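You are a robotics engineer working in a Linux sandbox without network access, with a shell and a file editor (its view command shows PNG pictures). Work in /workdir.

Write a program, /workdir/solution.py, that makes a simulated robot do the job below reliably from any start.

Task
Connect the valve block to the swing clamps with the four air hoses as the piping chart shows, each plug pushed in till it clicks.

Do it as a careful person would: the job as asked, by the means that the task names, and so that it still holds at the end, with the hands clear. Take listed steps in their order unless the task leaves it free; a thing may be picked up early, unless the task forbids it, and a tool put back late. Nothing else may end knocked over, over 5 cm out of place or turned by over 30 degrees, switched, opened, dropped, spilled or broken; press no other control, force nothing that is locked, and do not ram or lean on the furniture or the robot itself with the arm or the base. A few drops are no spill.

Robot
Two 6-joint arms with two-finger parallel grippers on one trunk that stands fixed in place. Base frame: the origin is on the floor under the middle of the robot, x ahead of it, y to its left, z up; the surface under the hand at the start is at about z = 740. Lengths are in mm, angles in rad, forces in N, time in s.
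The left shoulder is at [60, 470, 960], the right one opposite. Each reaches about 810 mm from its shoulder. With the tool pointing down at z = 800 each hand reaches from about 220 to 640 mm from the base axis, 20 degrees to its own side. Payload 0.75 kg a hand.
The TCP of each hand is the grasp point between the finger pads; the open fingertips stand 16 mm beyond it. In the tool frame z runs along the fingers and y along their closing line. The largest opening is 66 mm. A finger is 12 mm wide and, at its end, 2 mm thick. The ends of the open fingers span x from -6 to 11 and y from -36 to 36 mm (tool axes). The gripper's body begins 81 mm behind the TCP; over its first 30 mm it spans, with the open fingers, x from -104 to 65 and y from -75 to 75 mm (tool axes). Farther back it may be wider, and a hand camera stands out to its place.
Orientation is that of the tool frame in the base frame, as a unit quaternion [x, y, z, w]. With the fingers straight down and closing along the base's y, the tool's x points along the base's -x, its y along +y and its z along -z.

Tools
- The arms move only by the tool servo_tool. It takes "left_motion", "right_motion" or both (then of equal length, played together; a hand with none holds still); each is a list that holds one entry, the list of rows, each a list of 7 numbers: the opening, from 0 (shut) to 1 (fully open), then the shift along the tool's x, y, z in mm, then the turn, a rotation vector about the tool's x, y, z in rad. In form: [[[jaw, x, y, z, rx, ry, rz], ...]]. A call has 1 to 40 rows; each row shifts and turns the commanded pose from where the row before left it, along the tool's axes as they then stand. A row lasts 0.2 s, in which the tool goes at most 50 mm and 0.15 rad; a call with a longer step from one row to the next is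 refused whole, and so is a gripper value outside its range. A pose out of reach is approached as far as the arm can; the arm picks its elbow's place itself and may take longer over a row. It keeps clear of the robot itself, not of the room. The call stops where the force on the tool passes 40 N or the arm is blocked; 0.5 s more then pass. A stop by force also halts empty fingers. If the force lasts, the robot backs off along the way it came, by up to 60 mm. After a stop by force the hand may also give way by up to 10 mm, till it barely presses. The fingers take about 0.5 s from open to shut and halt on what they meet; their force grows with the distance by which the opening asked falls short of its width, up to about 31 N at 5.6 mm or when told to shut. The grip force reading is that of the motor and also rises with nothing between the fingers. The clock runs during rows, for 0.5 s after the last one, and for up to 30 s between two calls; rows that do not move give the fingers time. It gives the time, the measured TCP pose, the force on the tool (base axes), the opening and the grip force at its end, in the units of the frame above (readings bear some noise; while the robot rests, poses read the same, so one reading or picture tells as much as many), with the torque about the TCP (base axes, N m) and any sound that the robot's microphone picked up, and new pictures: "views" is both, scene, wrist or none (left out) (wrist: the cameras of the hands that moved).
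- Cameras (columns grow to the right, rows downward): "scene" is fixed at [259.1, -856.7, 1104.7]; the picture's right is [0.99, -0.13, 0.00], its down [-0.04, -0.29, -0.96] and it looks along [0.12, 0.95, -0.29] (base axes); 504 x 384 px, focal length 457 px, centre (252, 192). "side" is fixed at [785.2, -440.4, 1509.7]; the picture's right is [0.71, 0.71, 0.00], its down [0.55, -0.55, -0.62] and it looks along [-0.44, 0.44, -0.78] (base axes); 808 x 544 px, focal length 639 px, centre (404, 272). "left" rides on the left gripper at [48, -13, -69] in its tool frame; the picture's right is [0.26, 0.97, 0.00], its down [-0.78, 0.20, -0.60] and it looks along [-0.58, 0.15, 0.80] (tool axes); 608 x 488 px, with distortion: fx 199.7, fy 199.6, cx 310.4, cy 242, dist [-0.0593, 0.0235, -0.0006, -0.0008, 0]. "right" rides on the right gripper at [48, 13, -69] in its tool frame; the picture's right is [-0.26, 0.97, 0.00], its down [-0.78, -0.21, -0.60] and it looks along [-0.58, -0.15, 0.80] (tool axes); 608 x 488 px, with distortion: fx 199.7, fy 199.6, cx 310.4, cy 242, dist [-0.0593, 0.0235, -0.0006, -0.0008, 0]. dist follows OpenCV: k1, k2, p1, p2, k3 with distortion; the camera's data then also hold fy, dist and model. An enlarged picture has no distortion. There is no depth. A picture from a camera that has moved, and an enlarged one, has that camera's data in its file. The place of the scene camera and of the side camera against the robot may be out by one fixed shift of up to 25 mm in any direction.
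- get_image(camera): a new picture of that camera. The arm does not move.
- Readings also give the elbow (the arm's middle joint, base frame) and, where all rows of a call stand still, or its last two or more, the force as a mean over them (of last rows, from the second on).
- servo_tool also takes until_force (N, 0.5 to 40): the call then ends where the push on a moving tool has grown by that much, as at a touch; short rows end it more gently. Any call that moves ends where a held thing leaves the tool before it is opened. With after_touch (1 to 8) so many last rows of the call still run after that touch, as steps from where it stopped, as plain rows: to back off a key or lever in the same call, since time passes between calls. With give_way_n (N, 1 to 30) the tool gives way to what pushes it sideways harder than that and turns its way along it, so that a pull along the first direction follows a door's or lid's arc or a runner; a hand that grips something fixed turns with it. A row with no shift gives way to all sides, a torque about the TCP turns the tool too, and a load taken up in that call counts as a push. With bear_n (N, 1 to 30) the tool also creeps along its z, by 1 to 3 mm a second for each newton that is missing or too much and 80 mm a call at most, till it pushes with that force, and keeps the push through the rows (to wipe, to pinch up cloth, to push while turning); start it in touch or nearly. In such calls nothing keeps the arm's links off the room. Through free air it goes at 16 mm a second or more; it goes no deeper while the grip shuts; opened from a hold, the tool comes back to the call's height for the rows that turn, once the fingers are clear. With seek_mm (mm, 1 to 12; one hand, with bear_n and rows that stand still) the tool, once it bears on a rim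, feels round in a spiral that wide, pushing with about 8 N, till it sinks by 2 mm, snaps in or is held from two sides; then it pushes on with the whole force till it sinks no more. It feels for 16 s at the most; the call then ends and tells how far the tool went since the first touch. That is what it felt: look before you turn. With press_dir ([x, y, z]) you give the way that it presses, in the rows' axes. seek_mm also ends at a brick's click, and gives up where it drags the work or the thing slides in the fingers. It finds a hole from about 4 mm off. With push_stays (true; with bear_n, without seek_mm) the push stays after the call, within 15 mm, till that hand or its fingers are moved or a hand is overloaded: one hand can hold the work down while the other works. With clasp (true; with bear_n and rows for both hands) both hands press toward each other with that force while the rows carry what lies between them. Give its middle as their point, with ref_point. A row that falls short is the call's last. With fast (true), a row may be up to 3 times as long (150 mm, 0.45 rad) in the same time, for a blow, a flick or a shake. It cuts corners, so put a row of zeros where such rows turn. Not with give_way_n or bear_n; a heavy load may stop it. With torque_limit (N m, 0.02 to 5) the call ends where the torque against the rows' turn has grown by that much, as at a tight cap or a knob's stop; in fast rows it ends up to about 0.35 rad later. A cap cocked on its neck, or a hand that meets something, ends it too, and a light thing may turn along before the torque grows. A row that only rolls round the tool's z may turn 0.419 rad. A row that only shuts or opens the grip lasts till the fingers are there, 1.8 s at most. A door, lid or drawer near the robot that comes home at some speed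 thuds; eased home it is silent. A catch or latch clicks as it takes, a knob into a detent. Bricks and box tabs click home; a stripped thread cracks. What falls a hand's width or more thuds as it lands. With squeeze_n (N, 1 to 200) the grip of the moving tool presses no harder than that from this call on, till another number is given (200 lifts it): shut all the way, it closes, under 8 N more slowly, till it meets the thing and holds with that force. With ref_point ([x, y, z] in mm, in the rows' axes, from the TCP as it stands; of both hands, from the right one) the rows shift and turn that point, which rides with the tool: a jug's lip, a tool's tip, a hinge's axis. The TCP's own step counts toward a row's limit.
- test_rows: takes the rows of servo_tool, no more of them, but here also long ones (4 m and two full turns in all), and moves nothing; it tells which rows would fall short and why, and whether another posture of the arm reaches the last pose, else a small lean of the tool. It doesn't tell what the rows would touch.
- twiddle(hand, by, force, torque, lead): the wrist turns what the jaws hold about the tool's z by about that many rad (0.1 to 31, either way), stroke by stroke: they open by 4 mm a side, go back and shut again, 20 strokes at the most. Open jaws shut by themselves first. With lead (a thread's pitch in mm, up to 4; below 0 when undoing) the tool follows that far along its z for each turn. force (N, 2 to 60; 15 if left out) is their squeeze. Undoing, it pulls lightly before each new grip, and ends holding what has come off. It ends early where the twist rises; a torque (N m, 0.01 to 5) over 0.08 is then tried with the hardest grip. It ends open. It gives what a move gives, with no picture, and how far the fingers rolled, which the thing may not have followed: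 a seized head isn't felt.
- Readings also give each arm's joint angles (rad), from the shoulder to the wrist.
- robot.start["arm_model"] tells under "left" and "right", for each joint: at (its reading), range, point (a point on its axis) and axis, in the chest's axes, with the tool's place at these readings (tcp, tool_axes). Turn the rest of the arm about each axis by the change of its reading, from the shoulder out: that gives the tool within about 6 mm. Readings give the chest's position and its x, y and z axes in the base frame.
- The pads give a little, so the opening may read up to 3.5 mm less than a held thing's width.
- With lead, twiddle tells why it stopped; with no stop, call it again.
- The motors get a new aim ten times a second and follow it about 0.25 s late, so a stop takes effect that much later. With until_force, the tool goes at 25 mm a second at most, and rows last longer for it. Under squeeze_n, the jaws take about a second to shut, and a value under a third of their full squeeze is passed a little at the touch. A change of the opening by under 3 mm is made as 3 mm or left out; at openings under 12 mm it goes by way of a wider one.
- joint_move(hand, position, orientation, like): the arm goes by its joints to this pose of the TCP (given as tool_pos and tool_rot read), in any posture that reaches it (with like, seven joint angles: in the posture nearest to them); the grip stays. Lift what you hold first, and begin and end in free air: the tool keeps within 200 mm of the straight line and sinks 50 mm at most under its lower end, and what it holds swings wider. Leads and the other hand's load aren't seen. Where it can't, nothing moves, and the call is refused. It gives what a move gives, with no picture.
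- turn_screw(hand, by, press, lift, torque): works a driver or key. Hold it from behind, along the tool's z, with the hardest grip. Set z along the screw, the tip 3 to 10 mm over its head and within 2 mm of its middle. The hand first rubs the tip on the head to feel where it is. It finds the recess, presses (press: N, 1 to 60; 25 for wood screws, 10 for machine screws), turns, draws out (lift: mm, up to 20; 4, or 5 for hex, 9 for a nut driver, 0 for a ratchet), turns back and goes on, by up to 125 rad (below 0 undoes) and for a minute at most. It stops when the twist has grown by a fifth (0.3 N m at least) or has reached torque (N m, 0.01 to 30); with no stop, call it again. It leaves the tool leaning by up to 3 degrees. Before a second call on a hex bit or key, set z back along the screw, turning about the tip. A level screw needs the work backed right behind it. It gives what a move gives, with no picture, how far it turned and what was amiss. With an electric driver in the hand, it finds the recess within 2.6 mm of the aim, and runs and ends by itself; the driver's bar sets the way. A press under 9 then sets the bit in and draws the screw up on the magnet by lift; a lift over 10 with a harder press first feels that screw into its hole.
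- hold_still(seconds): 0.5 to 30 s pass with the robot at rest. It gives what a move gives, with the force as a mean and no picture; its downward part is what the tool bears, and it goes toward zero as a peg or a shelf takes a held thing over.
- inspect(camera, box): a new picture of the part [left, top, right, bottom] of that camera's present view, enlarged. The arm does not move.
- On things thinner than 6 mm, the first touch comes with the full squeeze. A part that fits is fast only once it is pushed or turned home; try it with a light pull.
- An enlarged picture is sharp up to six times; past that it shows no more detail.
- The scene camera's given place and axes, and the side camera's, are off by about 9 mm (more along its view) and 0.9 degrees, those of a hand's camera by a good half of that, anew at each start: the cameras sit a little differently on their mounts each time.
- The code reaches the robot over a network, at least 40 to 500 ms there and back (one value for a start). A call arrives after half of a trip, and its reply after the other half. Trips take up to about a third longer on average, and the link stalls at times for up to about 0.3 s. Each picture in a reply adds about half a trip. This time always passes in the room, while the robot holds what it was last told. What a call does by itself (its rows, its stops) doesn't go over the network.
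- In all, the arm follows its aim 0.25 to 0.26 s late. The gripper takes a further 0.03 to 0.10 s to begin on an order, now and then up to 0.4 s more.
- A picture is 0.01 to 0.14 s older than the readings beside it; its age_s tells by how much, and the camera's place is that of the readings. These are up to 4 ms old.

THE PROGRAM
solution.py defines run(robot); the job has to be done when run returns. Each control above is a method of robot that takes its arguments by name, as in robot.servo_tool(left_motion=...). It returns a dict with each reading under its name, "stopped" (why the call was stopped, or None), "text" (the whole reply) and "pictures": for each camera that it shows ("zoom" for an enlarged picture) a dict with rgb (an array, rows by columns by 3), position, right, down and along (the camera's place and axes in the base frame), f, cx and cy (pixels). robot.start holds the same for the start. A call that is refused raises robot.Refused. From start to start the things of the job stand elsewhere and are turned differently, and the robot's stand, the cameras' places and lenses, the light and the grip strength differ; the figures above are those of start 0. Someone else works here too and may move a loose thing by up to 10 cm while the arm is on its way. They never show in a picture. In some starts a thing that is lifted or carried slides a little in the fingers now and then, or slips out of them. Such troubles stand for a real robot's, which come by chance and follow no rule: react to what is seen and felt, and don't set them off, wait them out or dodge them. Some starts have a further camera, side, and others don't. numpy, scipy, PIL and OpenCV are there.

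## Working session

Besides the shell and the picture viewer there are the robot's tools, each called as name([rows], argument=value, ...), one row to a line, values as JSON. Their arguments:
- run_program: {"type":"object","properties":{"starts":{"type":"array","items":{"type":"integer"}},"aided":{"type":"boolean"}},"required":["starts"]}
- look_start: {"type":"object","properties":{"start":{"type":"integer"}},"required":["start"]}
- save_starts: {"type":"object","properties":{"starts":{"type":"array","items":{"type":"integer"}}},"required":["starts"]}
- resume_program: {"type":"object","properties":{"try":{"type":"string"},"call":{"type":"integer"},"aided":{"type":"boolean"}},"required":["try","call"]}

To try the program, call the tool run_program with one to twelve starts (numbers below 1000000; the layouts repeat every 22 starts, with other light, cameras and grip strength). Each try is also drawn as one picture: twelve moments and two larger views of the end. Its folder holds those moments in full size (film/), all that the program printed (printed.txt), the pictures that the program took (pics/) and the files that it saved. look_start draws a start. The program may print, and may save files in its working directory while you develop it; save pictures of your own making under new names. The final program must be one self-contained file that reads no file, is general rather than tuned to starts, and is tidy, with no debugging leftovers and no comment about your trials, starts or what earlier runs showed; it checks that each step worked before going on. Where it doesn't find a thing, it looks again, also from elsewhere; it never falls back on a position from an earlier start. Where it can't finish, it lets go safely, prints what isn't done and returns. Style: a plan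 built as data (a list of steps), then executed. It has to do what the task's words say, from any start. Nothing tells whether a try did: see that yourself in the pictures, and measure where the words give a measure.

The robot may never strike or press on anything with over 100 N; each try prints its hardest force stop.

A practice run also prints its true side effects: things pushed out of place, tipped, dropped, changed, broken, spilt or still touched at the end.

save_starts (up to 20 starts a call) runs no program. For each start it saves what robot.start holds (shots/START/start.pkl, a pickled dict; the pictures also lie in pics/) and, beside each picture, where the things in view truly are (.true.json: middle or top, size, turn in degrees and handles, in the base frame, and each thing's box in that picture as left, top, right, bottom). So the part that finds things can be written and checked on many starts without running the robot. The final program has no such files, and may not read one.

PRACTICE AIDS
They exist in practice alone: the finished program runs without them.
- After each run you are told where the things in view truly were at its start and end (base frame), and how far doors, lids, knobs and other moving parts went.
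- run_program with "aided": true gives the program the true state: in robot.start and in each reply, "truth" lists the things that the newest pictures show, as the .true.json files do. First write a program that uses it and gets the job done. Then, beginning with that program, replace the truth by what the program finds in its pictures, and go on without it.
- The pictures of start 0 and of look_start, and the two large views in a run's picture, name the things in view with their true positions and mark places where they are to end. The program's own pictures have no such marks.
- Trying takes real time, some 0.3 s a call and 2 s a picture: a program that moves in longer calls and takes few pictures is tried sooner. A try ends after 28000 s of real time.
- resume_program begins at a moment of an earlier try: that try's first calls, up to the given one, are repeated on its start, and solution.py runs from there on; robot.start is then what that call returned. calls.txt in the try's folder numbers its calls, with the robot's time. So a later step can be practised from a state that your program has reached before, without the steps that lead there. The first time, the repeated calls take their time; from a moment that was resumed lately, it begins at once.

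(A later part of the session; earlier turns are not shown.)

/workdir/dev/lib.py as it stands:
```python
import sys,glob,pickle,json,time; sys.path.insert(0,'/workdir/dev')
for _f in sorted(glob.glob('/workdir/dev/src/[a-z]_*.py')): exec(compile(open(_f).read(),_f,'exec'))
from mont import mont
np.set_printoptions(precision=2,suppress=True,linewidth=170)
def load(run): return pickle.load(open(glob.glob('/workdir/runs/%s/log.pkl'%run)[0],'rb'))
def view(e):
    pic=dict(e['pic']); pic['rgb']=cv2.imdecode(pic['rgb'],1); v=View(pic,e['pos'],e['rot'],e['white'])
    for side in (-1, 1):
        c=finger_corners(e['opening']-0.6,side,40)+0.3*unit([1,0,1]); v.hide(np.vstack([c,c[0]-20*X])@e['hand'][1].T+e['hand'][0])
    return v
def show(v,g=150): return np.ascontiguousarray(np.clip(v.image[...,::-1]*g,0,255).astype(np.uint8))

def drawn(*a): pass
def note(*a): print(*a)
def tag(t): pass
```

```bash
cd /workdir; cat dev/src/b_vision.py
```

```text
# ---------------------------------------------------------------- pictures

class View:
    """An enlarged picture with its camera's pose; the bare table has brightness 1 in it."""

    def __init__(self, picture, pos, rot, white):
        self.pos, self.rot, self.focal = pos, rot, picture["f"]
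        self.centre = np.array([picture["cx"], picture["cy"]]) - 0.5
        self.image = cv2.GaussianBlur(picture["rgb"].astype(np.float32), (0, 0), 0.8) / np.float32(white)
        self.hidden = np.zeros(self.image.shape[:2], np.uint8)

    def project(self, points):
        local = (points - self.pos) @ self.rot
        return local[..., :2] / np.maximum(local[..., 2:], 1e-3) * self.focal + self.centre

    def rays(self, pixels):
        flat = (pixels - self.centre) / self.focal
        return unit(np.concatenate([flat, np.ones_like(flat[..., :1])], -1) @ self.rot.T)

    def hide(self, points):
        """Mark what lies behind the convex body with these corners."""
        corners = np.clip(self.project(points), -2e4, 2e4).astype(np.int32)
        cv2.fillConvexPoly(self.hidden, cv2.convexHull(corners), 1)

    def shows(self, pixels):
        return sample(1 - self.hidden, pixels) > 0


def sample(image, pixels):
    """The image's values at an array of pixel positions, zero outside it."""
    maps = np.clip(pixels, -1e4, 1e4).astype(np.float32).reshape(len(pixels), -1, 2)
    values = cv2.remap(image, maps[..., 0], maps[..., 1], cv2.INTER_LINEAR)
    return values.reshape(pixels.shape[:-1] + image.shape[2:])


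def paints(image):
    """Soft masks: anything from brass to yellow, then each of COLOURS."""
    hue, saturation, value = cv2.split(cv2.cvtColor(image + np.float32(0.03), cv2.COLOR_RGB2HSV))
    painted = ramp(saturation, 0.25, 0.42) * ramp(value, 0.15, 0.25)

    def band(a, b, c, d):
        return ramp(hue, a, b) * ramp(hue, d, c)

    masks = [band(18, 26, 62, 72), ramp(np.abs(hue - 180), 158, 166), band(39, 45, 62, 72),
             band(85, 100, 165, 180), band(195, 205, 240, 255)]
    return (np.dstack(masks) * painted[..., None]).astype(np.float32)


# An outline is an array with a row for each sample of an edge: its point, its tangent, the
# outward direction, the change of colour outward (zeros: any change) and a weight.
BRIGHTER, OFF_BRASS, NONE = (3, 3, 3), (-6, -4, 10), (0, 0, 0)


def straight_edge(a, b, count, outward=NONE, change=NONE, weight=1.0):
    points = a + np.outer((np.arange(count) + 0.5) / count, b - a)
    return np.c_[points, np.tile([*unit(b - a), *outward, *change, weight], (count, 1))]


def round_edge(x, radius, change=NONE):
    outward = about(X, np.linspace(0, 2 * np.pi, 60, endpoint=False)) @ Y
    return np.c_[x * X + radius * outward, np.cross(X, outward), outward, np.tile([*change, 1], (60, 1))]


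def finger_corners(opening, side, length):
    """The corners of a finger's end and of its section so far behind, from the fingertip point."""
    end = np.array([[5, opening / 2 + 1.3, 0], [5, opening / 2, 0], [-5, opening / 2, 0]])
    behind = end[[0, 2]] + length * np.array([[0.24, 0.35, -1], [-0.15, 0, -1]])
    return np.vstack([behind[0], end, behind[1]]) * [1, side, 1]


def finger_outline(opening):
    edges = []
    for side in (-1, 1):
        a, b, c, d, e = finger_corners(opening, side, 14)
        edges += [straight_edge(a, b, 16, X, BRIGHTER), straight_edge(b, c, 2, X, BRIGHTER),
                  straight_edge(c, d, 14, -side * Y, BRIGHTER), straight_edge(d, e, 12, -side * Y, BRIGHTER, 0.5)]
    return np.vstack(edges)


def plug_outline(eye):
    """The hexagon's edges that face the eye. The origin is its shoulder; x runs to the nipple."""
    corners = HEX_RADIUS * about(X, np.arange(6) * np.pi / 3) @ Y
    seen = unit(corners + np.roll(corners, -1, 0)) @ eye > 7.0
    back, edges = -HEX_LENGTH * X, []
    for k, (a, b) in enumerate(zip(corners, np.roll(corners, -1, 0))):
        if seen[k] and seen[k - 1]:
            edges.append(straight_edge(a + back, a, 20, weight=0.5))
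        elif seen[k] or seen[k - 1]:
            edges.append(straight_edge(a + back, a, 20, a, OFF_BRASS))
        if seen[k]:
            edges += [straight_edge(a, b, 8, X, OFF_BRASS), straight_edge(a + back, b + back, 6, weight=0.7)]
    return np.vstack(edges)


def port_outline(eye):
    """A port's bore, its face and the bevel behind that. The origin is the mouth; x runs inward."""
    bevel = round_edge(1.2, COLLAR_RADIUS)
    return np.vstack([round_edge(-0.2, BORE_RADIUS, BRIGHTER), round_edge(0, FACE_RADIUS),
                      bevel[bevel[:, 6:9] @ unit(eye * [0, 1, 1]) > 0.3]])


Fit = namedtuple("Fit", "pos rot support share")


def fit_outline(view, outline, pos, rot, doubt, reaches, start=None):
    """Shift and turn a part until its outline lies on the picture's edges.

    outline(eye) gives the part's edges, pos and rot its expected pose, doubt the spread of that
    pose in the part's own axes, and reaches how many pixels each round searches across an edge.
    """
    doubt, state = np.asarray(doubt, float), np.zeros(6)
    if start is not None:
        state = np.r_[(start[0] - pos) @ rot, rotvec_of(rot.T @ start[1])] / doubt

    def pose(s):
        return pos + rot @ (s * doubt)[:3], rot @ turn((s * doubt)[3:])

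    def drawn(points, s):
        origin, axes = pose(s)
        return view.project(points @ axes.T + origin)

    for reach in reaches:
        origin, axes = pose(state)
        edges = outline((view.pos - origin) @ axes)
        points, change = edges[:, :3], edges[:, 9:12]
        pixels = drawn(points, state)
        along = unit(drawn(points + 0.1 * edges[:, 3:6], state) - pixels)
        across = along[:, ::-1] * [-1, 1]
        across[((drawn(points + 0.1 * edges[:, 6:9], state) - pixels) * across).sum(1) < 0] *= -1
        offsets = np.arange(-reach - 1, reach + 2)
        patch = lattice(np.arange(-reach - 2, reach + 3), np.arange(-2, 3))
        profile = sample(view.image, pixels[:, None, None] + patch[..., :1] * across[:, None, None]
                         + patch[..., 1:] * along[:, None, None]).mean(2)
        slope = profile[:, 2:] - profile[:, :-2]
        slope = np.where(change.any(1)[:, None], np.einsum("ijk,ik->ij", slope, change), 10 * norm(slope))
        peak = 1 + np.argmax((slope * np.exp(-0.35 * (offsets / reach) ** 2))[:, 1:-1], 1)
        before, top, after = (slope[np.arange(len(peak)), peak + k] for k in (-1, 0, 1))
        fine = np.clip(0.5 * (before - after) / np.minimum(before - 2 * top + after, -1e-9), -0.5, 0.5)
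        found = pixels + (offsets[peak] + fine)[:, None] * across
        weight = edges[:, 12] * view.shows(pixels)
        trust = weight * np.clip(top, 0, 1) * (top >= np.maximum(before, after))

        def misses(s):
            return ((drawn(points, s) - found) * across).sum(1)

        for tightening in (2.0, 2.8, 3.6, 4.4):
            miss, scale = misses(state), max(1.0, reach / tightening)
            slopes = np.stack([(misses(state + 0.01 * e) - miss) / 0.01 for e in np.eye(6)], 1)
            weighted = slopes.T * trust / (scale + miss ** 2 / scale) ** 2
            state = state - np.linalg.solve(weighted @ slopes + np.eye(6), weighted @ miss + state)
    support = trust[np.abs(misses(state)) < 1.5].sum()
    return Fit(*pose(state), support, support / max(weight.sum(), 1.0))


def find_fingers(view, opening):
    """Where the open fingers lie in a view that is given in the hand's own axes."""
    edges = finger_outline(opening)
    across = np.arange(-18, 18.1, 1.2)
    shifts = lattice(across, across, np.arange(-24, 24.1, 1.5)).reshape(-1, 3) @ view.rot.T
    points, outward = shifts[:, None] + edges[::3, :3], edges[::3, 6:9]
    light = np.minimum(view.image.mean(2), 0.7)
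    contrast = sample(light, view.project(points + outward)) - sample(light, view.project(points - outward))
    return fit_outline(view, lambda eye: edges, np.zeros(3), np.eye(3), [8, 8, 8, 0.01, 0.005, 0.01],
                       [6, 4, 4, 3], start=(shifts[np.argmax(contrast.mean(1))], np.eye(3)))


def find_bores(view, low, high, height, step=1.0):
    """Dark bores in bright collars that face the robot, as rows of x, y, z and contrast."""
    points = lattice(np.arange(low[0], high[0], step), np.arange(low[1], high[1], step), [height])[:, :, 0]
    light = np.log(view.image.mean(2) + 0.05)
    pixels = view.project(points)
    sideways, upward = view.project(points + Y) - pixels, view.project(points + Z) - pixels

    def ring(radius, count):
        return np.array([sample(light, pixels + radius * (np.cos(a) * sideways + np.sin(a) * upward))
                         for a in np.arange(count) * 2 * np.pi / count])

    bore, collar = ring(2.2, 6), ring(6.6, 10)
    contrast = (collar.min(0) - bore.max(0)) * view.shows(pixels)
    centring = ((collar.mean(0) - ring(3.2, 8).mean(0)) * (contrast > 0.25)).astype(np.float32)
    peaks = (centring > 0) & (centring == cv2.dilate(centring, np.ones((int(25 / step) | 1,) * 2)))
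    return np.c_[points[peaks], contrast[peaks]]


def find_plug(view, pos, rot):
    """The pose of a held plug that is expected about here; it may have rolled or slid."""
    fits = []
    for slid in (0, -6, 6):
        for roll, widest in ((0, 3), (0, 0), (20, 0), (40, 0)):
            fits.append(fit_outline(view, plug_outline, pos + slid * rot[:, 0], rot @ about(X, np.radians(roll)),
                                    [5, 3, 3, 0.3, 0.15, 0.1], [30, 20, 12, 8, 6, 4, 3, 3][widest:]))
        best = max(fits, key=lambda fit: fit.support)
        if best.share > 0.75:
            break
    drawn(view, plug_outline, best) #DBG
    return best


def find_port(view, expected, axes):
    """The mouth of the port that is expected about here; None if it isn't seen."""
    bores = find_bores(view, expected[:2] - 17, expected[:2] + 17, expected[2], 0.5)
    bore, spread = bores[bores[:, 3].argmax(), :3] if len(bores) else expected, [4, 4, 0.1, 1e-4, 0.03, 0.03]
    bore = fit_outline(view, lambda eye: round_edge(0, 4.5, BRIGHTER), bore, axes, spread, [12, 8, 5, 3]).pos
    fits = [fit_outline(view, port_outline, bore + depth * unit(view.pos - bore), axes, [3, 3, 3, *spread[3:]],
                        [5, 4, 3, 3]) for depth in (-6, -3, 0, 3, 6)]
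    best = max(fits, key=lambda fit: fit.support)
    drawn(view, port_outline, best) #DBG
    return best if best.support > 35 and best.share > 0.5 else None


def bare_nipple(view, shoulder):
    """The gap between a plug's shoulder and its port, from where the brass nut behind the port's collar begins."""
    depths, top = np.arange(7, 32, 0.25), COLLAR_RADIUS * unit((view.pos - shoulder) * [0, 1, 1])
    points = shoulder + np.multiply.outer(depths, X)[:, None] + about(X, np.linspace(-0.5, 0.5, 9)) @ top
    brass = paints(sample(view.image, view.project(points)))[..., 0].mean(1) > 0.5
    return depths[brass.argmax() if brass.any() else -1] - COLLAR_LENGTH


def name_bores(bores):
    """Tell by their spacing which of the bores is which port."""
    offsets, best, named = np.array(list(PORTS.values())), 0.0, {}
    bores = bores[np.argsort(-bores[:, 1])]
    for a, b in itertools.combinations(bores[:, :2], 2):
        for i, j in itertools.combinations(offsets, 2):
            along = (b - a) / (j - i)
            if 0.8 < along[1] < 1.25 and abs(along[0]) < 0.45:
                gaps = norm((a + np.outer(offsets - i, along))[:, None] - bores[:, :2])
                score = ramp(gaps.min(1), 12, 2).sum() - abs(along[1] - 1)
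                if score > best:
                    best = score
                    named = {name: bores[gap.argmin(), :3] for name, gap in zip(PORTS, gaps) if gap.min() < 10}
    return named if len(named) >= 4 else {}


Find = namedtuple("Find", "pos heading colour score")  # of a plug, pos is its hexagon's middle


class TopView:
    """The paints of a view, laid out on a level plane at a pixel to the mm."""

    def __init__(self, view, middle, half):
        self.points = middle + lattice(np.arange(-half[0], half[0]), np.arange(-half[1], half[1]), [0])[:, :, 0]
        pixels = view.project(self.points)
        masks = paints(sample(view.image, pixels))
        self.masks = cv2.blur(np.dstack([masks, masks.max(2)]), (2, 2), anchor=(0, 0))
        self.shown = view.shows(pixels)

    def scan(self, seeds, parts, rate, headings, least, apart):
        """Lay a pattern of parts on each seed at each heading and keep the finds that rate best.

        rate takes each part's mean masks and gives a score for each of COLOURS.
        """
        seeds = np.argwhere(seeds & self.shown)
        if not len(seeds):
            return []
        scores = []
        for axes in facing(headings)[:, :2, :2]:
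            places = (seeds[:, None] - 0.5 + part.reshape(-1, 2) @ axes.T for part in parts)
            scores.append(rate(*(sample(self.masks, place[..., ::-1]).mean(1) for place in places)))
        scores, finds = np.stack(scores, 1), []
        for i in np.argsort(-scores.max((1, 2))):
            pos, (heading, colour) = self.points[tuple(seeds[i])], divmod(scores[i].argmax(), len(COLOURS))
            if scores[i].max() > least and all(norm(pos - find.pos) > apart for find in finds):
                finds.append(Find(pos, wrapped(headings[heading]), COLOURS[colour], scores[i].max()))
        return finds

    def plugs(self, step=2):
        """Brass bodies with a bare nipple ahead and a coloured boot behind, the clearest first."""
        def rate(body, flanks, nipple, boot):
            shape = body[:, 0] ** 2 * (1 - 0.8 * flanks[:, 0]) * (1 - nipple[:, 0]) * (1 - 0.6 * nipple[:, 5])
            return shape[:, None] * boot[:, 1:5]

        seeds = np.zeros_like(self.shown)
        seeds[::step, ::step] = cv2.blur(self.masks[..., 0], (11, 11))[::step, ::step] > 0.55
        parts = [lattice([-10, -6, -2, 2, 6, 10], [-5.5, -2, 2, 5.5]), lattice([-8, -4, 0, 4, 8], [-10.5, 10.5]),
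                 lattice([14.5, 17, 20, 23, 26], [-5, -2, 2, 5]), lattice([-14.5, -17, -19.5], [-2.5, 0, 2.5])]
        return self.scan(seeds, parts, rate, np.arange(0, 360, 4), 0.25, 15)

    def leeway(self, plug, opening):
        """How far to its left a plug is best taken for a finger to come down between it and its neighbour."""
        shifts = [0.0]
        for other in self.plugs():
            if other.score > 0.45 and other.colour != plug.colour:
                body = other.pos + np.outer(np.arange(-14, 15, 4), facing(other.heading)[:, 0])
                shifts += [-np.sign(y) * np.clip((opening + 3 - abs(y)) / 2, 0, 5)
                           for x, y, _ in (body - plug.pos) @ facing(plug.heading) if -15 < x < 5]
        return max(shifts) + min(shifts)

    def hose(self, colour):
        """Places where a hose runs straight with room for a finger on each side, the freest first."""
        def rate(core, flanks, zone):
            free = ramp(flanks[:, 5:], 0.35, 0) * ramp(zone[:, 5:] - zone[:, 1:5], 0.15, 0.03)
            return core[:, 1:5] * free * [colour == other for other in COLOURS]

        parts = [lattice(np.arange(-9, 10, 3), across)
                 for across in ([-1.5, 1.5], [-12, -9, -6, 6, 9, 12], np.arange(-12, 13, 3))]
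        return self.scan(self.masks[..., 1 + COLOURS.index(colour)] > 0.8, parts, rate, np.arange(0, 180, 6), 0.4, 8)

    def clutter(self, pos):
        """The share of the table round a point that hoses and plugs cover."""
        near = (norm(self.points[..., :2] - pos[:2]) < 32) & self.shown
        return (self.masks[near, 5].sum() + 20) / (near.sum() + 200)


def glyph(ink):
    """A character's ink, cut to its box, scaled to a square and made ready for comparing."""
    x, y, width, height = cv2.boundingRect(ink)
    square = cv2.resize(ink[y:y + height, x:x + width].astype(np.float32), (24, 24), interpolation=cv2.INTER_AREA)
    square = cv2.GaussianBlur(square, (0, 0), 1.5).ravel()
    return unit(square - square.mean() + 1e-6)


def read_labels(crops, names):
    """Share the names out among pictures of ringed characters; None unless the reading is clear."""
    samples = []
    for crop in crops:
        dark = crop < (np.percentile(crop, 3) + np.percentile(crop, 80)) / 2
        dark &= norm(lattice(*[np.linspace(-1, 1, len(crop))] * 2)) < 0.66
        count, labels, stats, _ = cv2.connectedComponentsWithStats(dark.astype(np.uint8))
        if count < 2:
            return None
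        samples.append(glyph((labels == 1 + stats[1:, cv2.CC_STAT_AREA].argmax()).astype(np.uint8)))
    printed = [[glyph(cv2.putText(np.zeros((120, 120), np.uint8), name, (15, 100), font, 3, 1, 10)) for name in names]
               for font in (cv2.FONT_HERSHEY_SIMPLEX, cv2.FONT_HERSHEY_COMPLEX)]
    likeness = np.einsum("ik,fjk->fij", samples, printed).max(0)
    ranked = sorted(itertools.permutations(range(4)), key=lambda order: -likeness[range(4), order].sum())
    best, second = (likeness[range(4), order] for order in ranked[:2])
    return [names[i] for i in ranked[0]] if best.min() > 0.4 and best.sum() - second.sum() > 0.2 else None


def read_chart(view, beyond):
    """The chart's rows as (valve port, colour, clamp port), or None. It stands past x = beyond."""
    rays = view.rays(lattice(*map(np.arange, view.hidden.shape))[..., ::-1])
    behind = view.pos[2] + rays[..., 2] / np.maximum(rays[..., 0], 1e-6) * (beyond - view.pos[0]) > TABLE
    bars = []
    for colour, mask in zip(COLOURS, np.moveaxis(paints(view.image)[..., 1:], -1, 0)):
        _, labels, stats, _ = cv2.connectedComponentsWithStats(((mask > 0.5) & behind).astype(np.uint8))
        lines = []
        for label in 1 + np.flatnonzero(stats[1:, cv2.CC_STAT_AREA] > 150):
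            pixels = np.argwhere(labels == label)[:, ::-1]
            _, spread, (along, _) = np.linalg.svd(pixels - pixels.mean(0), full_matrices=False)
            if spread[0] > 8 * spread[1] and abs(along[0]) > 0.7:
                run = (pixels - pixels.mean(0)) @ along * np.sign(along[0])
                lines.append((spread[0], pixels[run < run.min() + 3].mean(0), pixels[run > run.max() - 3].mean(0)))
        if not lines:
            return None
        bars.append((colour, *max(lines, key=lambda line: line[0])[1:]))
    bars.sort(key=lambda bar: bar[1][1] + bar[2][1])
    ends = lattice(np.arange(4.0), [0, CHART_BAR])[..., ::-1]
    warp, _ = cv2.findHomography(ends.reshape(-1, 2), np.array([bar[1:] for bar in bars]).reshape(-1, 2))
    if warp is None:
        return None
    patch = lattice(*[np.linspace(-0.5, 0.5, 80)] * 2)[..., ::-1]
    sides = []
    for side, names in enumerate((VALVE_PORTS, CLAMP_PORTS)):
        centres = ends[:, side] + [CHART_RING * (2 * side - 1), 0]
        sides.append(read_labels([sample(view.image, cv2.perspectiveTransform(patch + centre, warp)).mean(2)
                                  for centre in centres], names))
    return list(zip(sides[0], [bar[0] for bar in bars], sides[1])) if all(sides) else None
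```

```bash
cd /workdir; cat dev/show.py; grep -n "=====\|SETBACK\|stage\|transfer\|DONE\|width" runs/062_start304/dbg.txt | sed 's/np\.[a-z0-9]*//g; s/  */ /g' | cut -c1-220 | head -70
```

```text
# show.py run idx... : montage of logged pictures with marks
exec(open('/workdir/dev/lib.py').read())
args=sys.argv[1:]; cols=3; size=(430,345); marks=True
if args[0].startswith('-c'): cols=int(args.pop(0)[2:]); size=(1290//cols,1035//cols)
if args[0]=='-n': args.pop(0); marks=False
ims=[];labs=[]
for a in args:
    if '_' in a: L=load(a); name=a.split('start')[-1]; continue
    r=[int(x) for x in a.split('-')]
    for i in range(r[0],r[-1]+1):
        e=L[i]; im=show(view(e),170)
        for m in e.get('marks',[]) if marks else []:
            for p in m: cv2.circle(im,tuple(np.clip(p*8,-1e5,1e5).astype(int).tolist()),8,(255,0,255),-1,cv2.LINE_AA,3)
        ims.append(im); labs.append('%s:%d %s %s'%(name,i,e['tag'],e['side'][0]))
mont(ims,cols,'/workdir/v/a.png',size,labs)
14:[60 c58 p15] ===== secure A
16:[60 c60 p15] stage right 4.0 Grasp(heading=-102, pitch=20, roll=0) Find(pos=array([ 257.2, -316.2, 743. ]), heading=78, colour='blue', score=0.9939215) [ 302.5 -354.1 741.5 -102. 20. 0. ]
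20:[77 c71 p18] width 3.6 [-0.1 0.3 5.2 -0.1 -0.1 0.1]
23:[90 c81 p20] ===== 4 green
25:[90 c83 p20] stage left 6.8 Grasp(heading=264, pitch=20, roll=0) Find(pos=array([337.2, -35.6, 747. ]), heading=84, colour='green', score=0.729478) [387.3 44.2 745.5 194. 20. 0. ]
31:[117 c98 p24] width 14.5 [-0.6 -2.3 2.4 0.1 0.4 0. ]
34:[138 c111 p26] transfer right 0.1 Grasp(heading=40, pitch=30, roll=0) Find(pos=array([393.2, 47.8, 747. ]), heading=40, colour='green', score=0.86186975) [ 477.8 -138.7 780.5 -1.1 30. 0. ]
40:[161 c126 p30] width 12.6 [-0.4 0.1 5.8 0.1 -0.1 -0.1]
67:[193 c148 p34] ===== started 4
76:[206 c160 p37] width 9.7
89:[220 c168 p38] DONE 4
91:[231 c176 p39] ===== 1 red
92:[231 c178 p39] transfer left 6.5 Grasp(heading=72, pitch=25, roll=-10) Find(pos=array([523.2, 146.8, 747. ]), heading=72, colour='red', score=0.973898) [480.1 -19.5 780.6 -1.1 25. -10. ]
97:[247 c191 p43] width 13.9 [ 0.8 -0. 4.2 -0.2 0. 0.1]
136:[300 c220 p49] DONE 1
138:[310 c227 p50] ===== 3 yellow
139:[310 c229 p50] transfer left 9.0 Grasp(heading=88, pitch=30, roll=-10) Find(pos=array([431.2, 138.8, 747. ]), heading=88, colour='yellow', score=0.9848569) [ 478.5 -100.9 781.1 -1.1 30. -30. ]
145:[331 c245 p54] width 13.9 [ 0.9 -2.1 4.4 0.2 -0.6 -0.4]
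195:[403 c282 p61] DONE 3
197:[413 c289 p62] ===== 2 blue
198:[413 c291 p62] transfer left 6.0 Grasp(heading=68, pitch=30, roll=0) Find(pos=array([413.2, 161.2, 747. ]), heading=68, colour='blue', score=0.8716382) [479.3 -60.2 780.8 -1.1 30. -20. ]
203:[427 c303 p66] width 14.3 [-1.8 -1.2 1.3 -0. -0.1 0.1]
239:[477 c332 p71] ===== started 2
248:[495 c346 p74] width 9.7
263:[512 c355 p75] DONE 2
269:[541 c379 p80] ===== A blue
271:[541 c381 p80] stage right 8.4 Grasp(heading=-236, pitch=20, roll=14) Find(pos=array([ 255.2, -333. , 747. ]), heading=-56, colour='blue', score=0.96780634) [ 295.7 -376.8 745.5 -271. 20. 14. ]
276:[561 c393 p84] width 13.9 [ 1. 1.8 1.5 0.2 0.5 -0.3]
279:[578 c404 p86] transfer right 1.3 Grasp(heading=-76, pitch=35, roll=0) Find(pos=array([ 289.2, -376. , 747. ]), heading=-76, colour='blue', score=0.8332508) [ 475.6 -251.4 780.6 -1.1 35. -10. ]
284:[593 c416 p90] width 12.8 [ 1.3 -0.8 0.5 -0.1 0.4 0.3]
312:[623 c437 p95] DONE A
317:[639 c453 p99] ===== B red
318:[639 c455 p99] transfer right 1.5 Grasp(heading=-52, pitch=30, roll=0) Find(pos=array([ 395.2, -340.5, 747. ]), heading=-52, colour='red', score=0.69061315) [ 474.8 -291.4 780.6 -1.1 30. -10. ]
323:[654 c467 p103] width 14.6 [2. 1.1 0.9 0.2 0.3 0.4]
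354:[688 c491 p107] ===== started B
363:[700 c503 p110] width 9.5
376:[712 c511 p111] DONE B
382:[730 c530 p116] ===== D yellow
384:[730 c532 p116] stage right 29.4 Grasp(heading=-180, pitch=0, roll=0) Find(pos=array([ 408.2, -285.7, 743. ]), heading=0, colour='yellow', score=0.98595077) [ 293.9 -92.4 741.5 -250. 0. 0. ]
386:[743 c536 p117] SETBACK connect a clamp port the yellow hose is no longer where it was
392:[763 c554 p122] ===== D yellow
394:[763 c556 p122] stage right 29.7 Grasp(heading=-186, pitch=0, roll=0) Find(pos=array([ 402.2, -285.7, 743. ]), heading=174, colour='yellow', score=0.9917212) [ 293.3 -88. 741.5 -256. 0. 0. ]
396:[775 c560 p123] SETBACK connect a clamp port the yellow hose is no longer where it was
402:[796 c578 p128] ===== D yellow
404:[796 c580 p128] stage right 29.6 Grasp(heading=-180, pitch=0, roll=0) Find(pos=array([ 411.2, -285.3, 743. ]), heading=0, colour='yellow', score=0.94752705) [ 295.2 -93.6 741.5 -250. 0. 0. ]
406:[809 c584 p129] SETBACK connect a clamp port the yellow hose is no longer where it was
408:[819 c590 p130] ===== C green
409:[819 c592 p130] transfer right 5.0 Grasp(heading=-60, pitch=30, roll=-10) Find(pos=array([ 321.2, -425. , 747. ]), heading=-60, colour='green', score=0.8890841) [ 473.4 -362.2 780.8 -1.1 30. -20. ]
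414:[834 c604 p134] width 12.6 [1.2 1.3 2. 0. 0.2 0.5]
442:[861 c625 p139] DONE C
446:[876 c638 p142] SETBACK check a b D
453:[900 c660 p148] ===== D yellow
455:[900 c662 p148] stage right 33.3 Grasp(heading=-180, pitch=0, roll=0) Find(pos=array([ 407.2, -285.5, 743. ]), heading=0, colour='yellow', score=0.98593134) [ 293.1 -89.5 741.5 -250. 0. 0. ]
457:[912 c666 p149] SETBACK make good a clamp port the yellow hose is no longer where it was
463:[933 c684 p154] ===== D yellow
465:[933 c686 p154] stage right 33.5 Grasp(heading=-186, pitch=0, roll=0) Find(pos=array([ 401.2, -284.9, 743. ]), heading=174, colour='yellow', score=0.98938817) [ 293.2 -86.5 741.5 -256. 0. 0. ]
467:[945 c690 p155] SETBACK make good a clamp port the yellow hose is no longer where it was
473:[966 c708 p160] ===== D yellow
475:[966 c710 p160] stage right 33.5 Grasp(heading=-186, pitch=0, roll=0) Find(pos=array([ 403.2, -285.8, 743. ]), heading=174, colour='yellow', score=0.99511355) [ 292.1 -86.6 741.5 -256. 0. 0. ]
477:[979 c714 p161] SETBACK make good a clamp port the yellow hose is no longer where it was
483:[999 c732 p166] ===== D yellow
485:[999 c734 p166] stage right 33.4 Grasp(heading=-186, pitch=0, roll=0) Find(pos=array([ 403.2, -285.3, 743. ]), heading=174, colour='yellow', score=0.989256) [ 292.9 -88.1 741.5 -256. 0. 0. ]
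487:[1012 c738 p167] SETBACK make good a clamp port the yellow hose is no longer where it was
493:[1033 c756 p172] ===== D yellow
495:[1033 c758 p172] stage right 37.3 Grasp(heading=-35, pitch=40, roll=0) Find(pos=array([ 436.2, -281.5, 743. ]), heading=0, colour='yellow', score=0.9080063) [ 268.2 -111.5 741.5 -105. 40. 0. ]
498:[1043 c764 p174] SETBACK make good a clamp port the yellow hose is no longer where it was
504:[1060 c782 p179] ===== D yellow
506:[1060 c784 p179] stage right 36.5 Grasp(heading=-35, pitch=20, roll=0) Find(pos=array([ 408.2, -286.3, 743. ]), heading=0, colour='yellow', score=0.97408825) [ 255.2 -87.6 741.5 -105. 20. 0. ]
508:[1068 c788 p180] SETBACK make good a clamp port the yellow hose is no longer where it was
512:[1080 c800 p183] SETBACK check a b D
```

```bash
cd /workdir; python3 dev/show.py -c4 -n 062_start304 96-104 107 112-117
```

```text
(no output)
```

View /workdir/v/a.png

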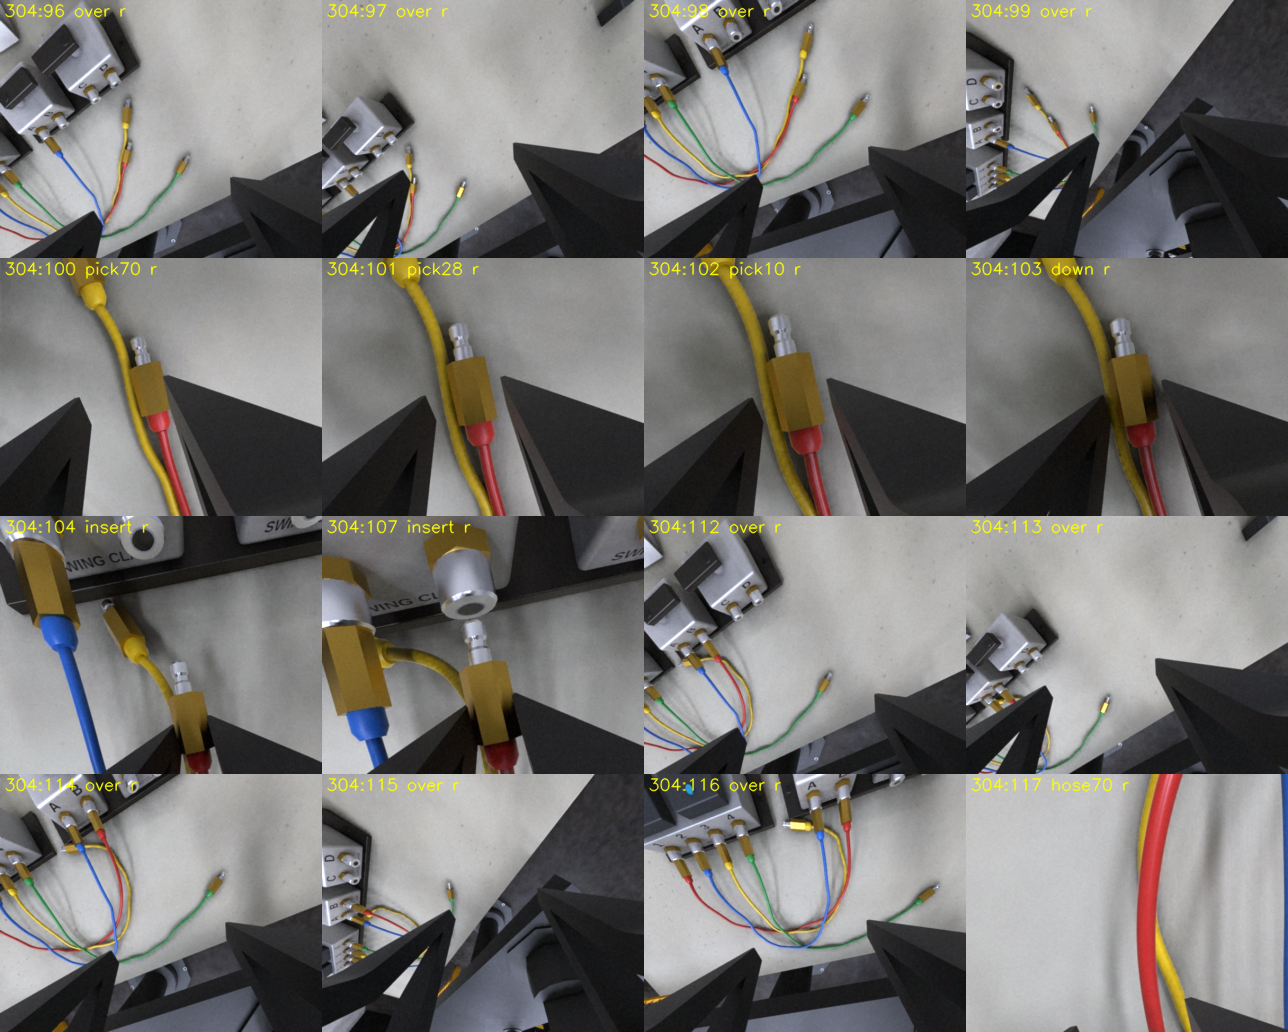

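```bash
cd /workdir; grep -n "=====\|SETBACK\|stage\|transfer\|DONE\|width\|!!" runs/062_start326/dbg.txt | sed 's/np\.[a-z0-9]*//g; s/  */ /g' | cut -c1-220 | head -70
```

```text
14:[64 c58 p15] ===== secure A
16:[64 c60 p15] stage right 3.9 Grasp(heading=-100, pitch=40, roll=0) Find(pos=array([ 256.2, -345.7, 747. ]), heading=-100, colour='blue', score=0.80468297) [ 298.4 -383.2 745.5 -100. 40. 0. ]
22:[86 c75 p19] width 14.4 [-1.2 0.3 2.4 -0.1 0. 0.1]
25:[100 c85 p21] ===== 4 green
27:[100 c87 p21] stage left 6.1 Grasp(heading=264, pitch=20, roll=0) Find(pos=array([336.2, -34.7, 747. ]), heading=84, colour='green', score=0.80081636) [385.8 45.5 745.5 194. 20. 0. ]
33:[127 c102 p25] width 14.4 [-0.3 -1.5 3. -0.1 0.3 0.3]
36:[149 c115 p27] transfer right 0.1 Grasp(heading=44, pitch=30, roll=0) Find(pos=array([384.2, 54.5, 747. ]), heading=44, colour='green', score=0.9315766) [ 477.8 -136. 780.5 -0.7 30. 0. ]
41:[164 c126 p31] width 14.4 [-1.2 2.5 0.8 0.2 0.6 -0.2]
61:[187 c142 p35] !! None snap
69:[197 c147 p36] DONE 4
71:[208 c155 p37] ===== 2 blue
73:[212 c159 p37] stage right 32.0 Grasp(heading=-61, pitch=20, roll=14) Find(pos=array([481.2, -81.5, 743. ]), heading=84, colour='blue', score=0.7724535) [347.8 111.3 741.5 9. 20. 14. ]
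76:[223 c166 p39] !! stopped in row 10 (right hand): the force on the tool passed its limit at 40 N (the readings are from after the stop); the commanded pose is now the measured one None
79:[236 c172 p40] width 4.0 [ 0.6 3.6 7.1 0.2 -0.3 0.4]
80:[238 c173 p40] !! stopped in row 5 (right hand): the held thing left the tool; the commanded pose is now the measured one None
81:[238 c173 p40] SETBACK connect a valve port the right arm did not get through: stopped in row 5 (right hand): the held thing left the tool; the commanded pose is now the measured one
83:[249 c181 p41] ===== 2 blue
85:[253 c185 p41] stage right 29.5 Grasp(heading=-55, pitch=20, roll=14) Find(pos=array([482.2, -91. , 743. ]), heading=90, colour='blue', score=0.8568705) [352.4 102.6 741.5 15. 20. 14. ]
88:[264 c192 p43] !! stopped in row 6 (right hand): the force on the tool passed its limit at 40 N (the readings are from after the stop); the commanded pose is now the measured one None
89:[266 c193 p43] !! stopped in row 7 (right hand): the force on the tool passed its limit at 40 N (the readings are from after the stop); the commanded pose is now the measured one None
92:[273 c198 p44] width 0.0 [ 0.9 0.7 19.8 -0.1 -0.2 0.3]
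93:[274 c199 p44] SETBACK connect a valve port the fingers did not close on the hose alone
95:[283 c206 p45] ===== 2 blue
97:[288 c210 p45] stage right 29.4 Grasp(heading=-55, pitch=20, roll=14) Find(pos=array([482.2, -90.2, 743. ]), heading=90, colour='blue', score=0.8455793) [351.5 102.8 741.5 15. 20. 14. ]
99:[294 c214 p46] !! stopped in row 4 (right hand): the force on the tool passed its limit at 40 N (the readings are from after the stop); the commanded pose is now the measured one None
100:[294 c214 p46] SETBACK connect a valve port the right arm did not get through: stopped in row 4 (right hand): the force on the tool passed its limit at 40 N (the readings are from after the stop); the commanded pose 
102:[303 c221 p47] ===== 1 red
103:[303 c223 p47] transfer left 7.6 Grasp(heading=80, pitch=20, roll=-10) Find(pos=array([522.2, 153.3, 747. ]), heading=80, colour='red', score=0.97851354) [479.2 -16.8 780.5 -0.7 20. -10. ]
108:[322 c236 p51] width 12.4 [-1.4 0.4 3.3 -0.2 0.2 0.3]
126:[347 c251 p55] !! None snap
134:[360 c256 p56] DONE 1
136:[370 c263 p57] ===== 3 yellow
138:[370 c265 p57] stage left 5.3 Grasp(heading=272, pitch=20, roll=0) Find(pos=array([430.2, 142.3, 747. ]), heading=92, colour='yellow', score=0.97754735) [346.4 104.5 745.5 202. 20. 0. ]
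143:[393 c277 p61] width 14.4 [-1.3 -1.1 0.6 -0.7 0.1 -0. ]
146:[410 c288 p63] transfer left 5.9 Grasp(heading=84, pitch=30, roll=0) Find(pos=array([344.2, 147.1, 747. ]), heading=84, colour='yellow', score=0.9649329) [478.2 -98.3 781.1 -0.7 30. -30. ]
151:[427 c300 p67] width 14.4 [-3.2 -2.3 2.4 -0.2 -0.1 -0. ]
173:[456 c317 p71] !! None snap
181:[470 c322 p72] DONE 3
183:[480 c329 p73] SETBACK check a b 2
185:[483 c332 p74] ===== 2 blue
187:[483 c334 p74] stage left 6.6 Grasp(heading=260, pitch=20, roll=0) Find(pos=array([468.2, 34.7, 747. ]), heading=80, colour='blue', score=0.94536495) [385.8 36.2 745.5 190. 20. 0. ]
192:[506 c346 p78] width 14.4 [-0.7 1.1 0.1 -0. -0.3 -0.3]
195:[527 c359 p80] transfer right 1.8 Grasp(heading=48, pitch=30, roll=-10) Find(pos=array([374.2, 15.2, 747. ]), heading=48, colour='blue', score=0.875576) [478.7 -56. 780.5 -0.7 30. 0. ]
201:[550 c374 p84] width 12.4 [ 1. -0.4 5.8 -0.4 -0.2 0.1]
232:[592 c398 p89] !! stopped in row 4 (right hand): the held thing left the tool; the commanded pose is now the measured one None
234:[592 c398 p89] SETBACK make good a valve port the plug has slipped out of the fingers
235:[597 c401 p89] ===== started 2
244:[610 c413 p92] width 9.6
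257:[621 c420 p92] !! None snap
265:[633 c425 p93] DONE 2
272:[656 c447 p99] ===== B red
273:[656 c449 p99] transfer right 0.2 Grasp(heading=-56, pitch=30, roll=0) Find(pos=array([ 412.2, -363.1, 747. ]), heading=-56, colour='red', score=0.9672627) [ 476. -288.8 780.5 -0.7 30. -10. ]
278:[672 c461 p103] width 14.4 [ 1. 1. 1. 0.3 -0. 0.1]
300:[695 c478 p107] !! None snap
308:[703 c483 p108] DONE B
315:[725 c505 p114] ===== D yellow
316:[725 c507 p114] transfer right 4.3 Grasp(heading=-52, pitch=30, roll=10) Find(pos=array([ 438.2, -333.1, 747. ]), heading=-52, colour='yellow', score=0.9916273) [ 474.7 -400.9 781.5 -0.7 30. -40. ]
321:[743 c520 p118] width 14.0 [-0.3 -0.5 6.3 -0.6 0.1 0.6]
354:[777 c545 p123] !! None snap
362:[784 c550 p124] DONE D
369:[807 c572 p130] ===== C green
370:[807 c574 p130] transfer right 8.3 Grasp(heading=-40, pitch=25, roll=-20) Find(pos=array([ 332.2, -411.5, 747. ]), heading=-40, colour='green', score=0.974974) [ 475.2 -359.6 780.7 -0.7 25. -20. ]
375:[824 c587 p134] width 12.8 [ 0.1 0.7 5.7 -0.3 0.2 0.5]
402:[854 c609 p138] ===== started C
411:[868 c621 p141] width 9.6
416:[872 c624 p141] !! None snap
424:[879 c629 p142] DONE C
433:[909 c659 p150] ===== A blue
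435:[915 c663 p150] stage right 6.3 Grasp(heading=-180, pitch=0, roll=0) Find(pos=array([298.2, -81.7, 743. ]), heading=0, colour='blue', score=0.97829974) [ 442.7 -203.3 741.5 -180. 0. 0. ]
439:[931 c673 p153] width 0.0 [-0.4 1.2 2.2 0. -0.1 -0.1]
```

```bash
cd /workdir; python3 dev/show.py -c4 -n 062_start326 20 21 25 27 28 31 32 37 38 57 63 96 99 146 150 152
```

```text
(no output)
```

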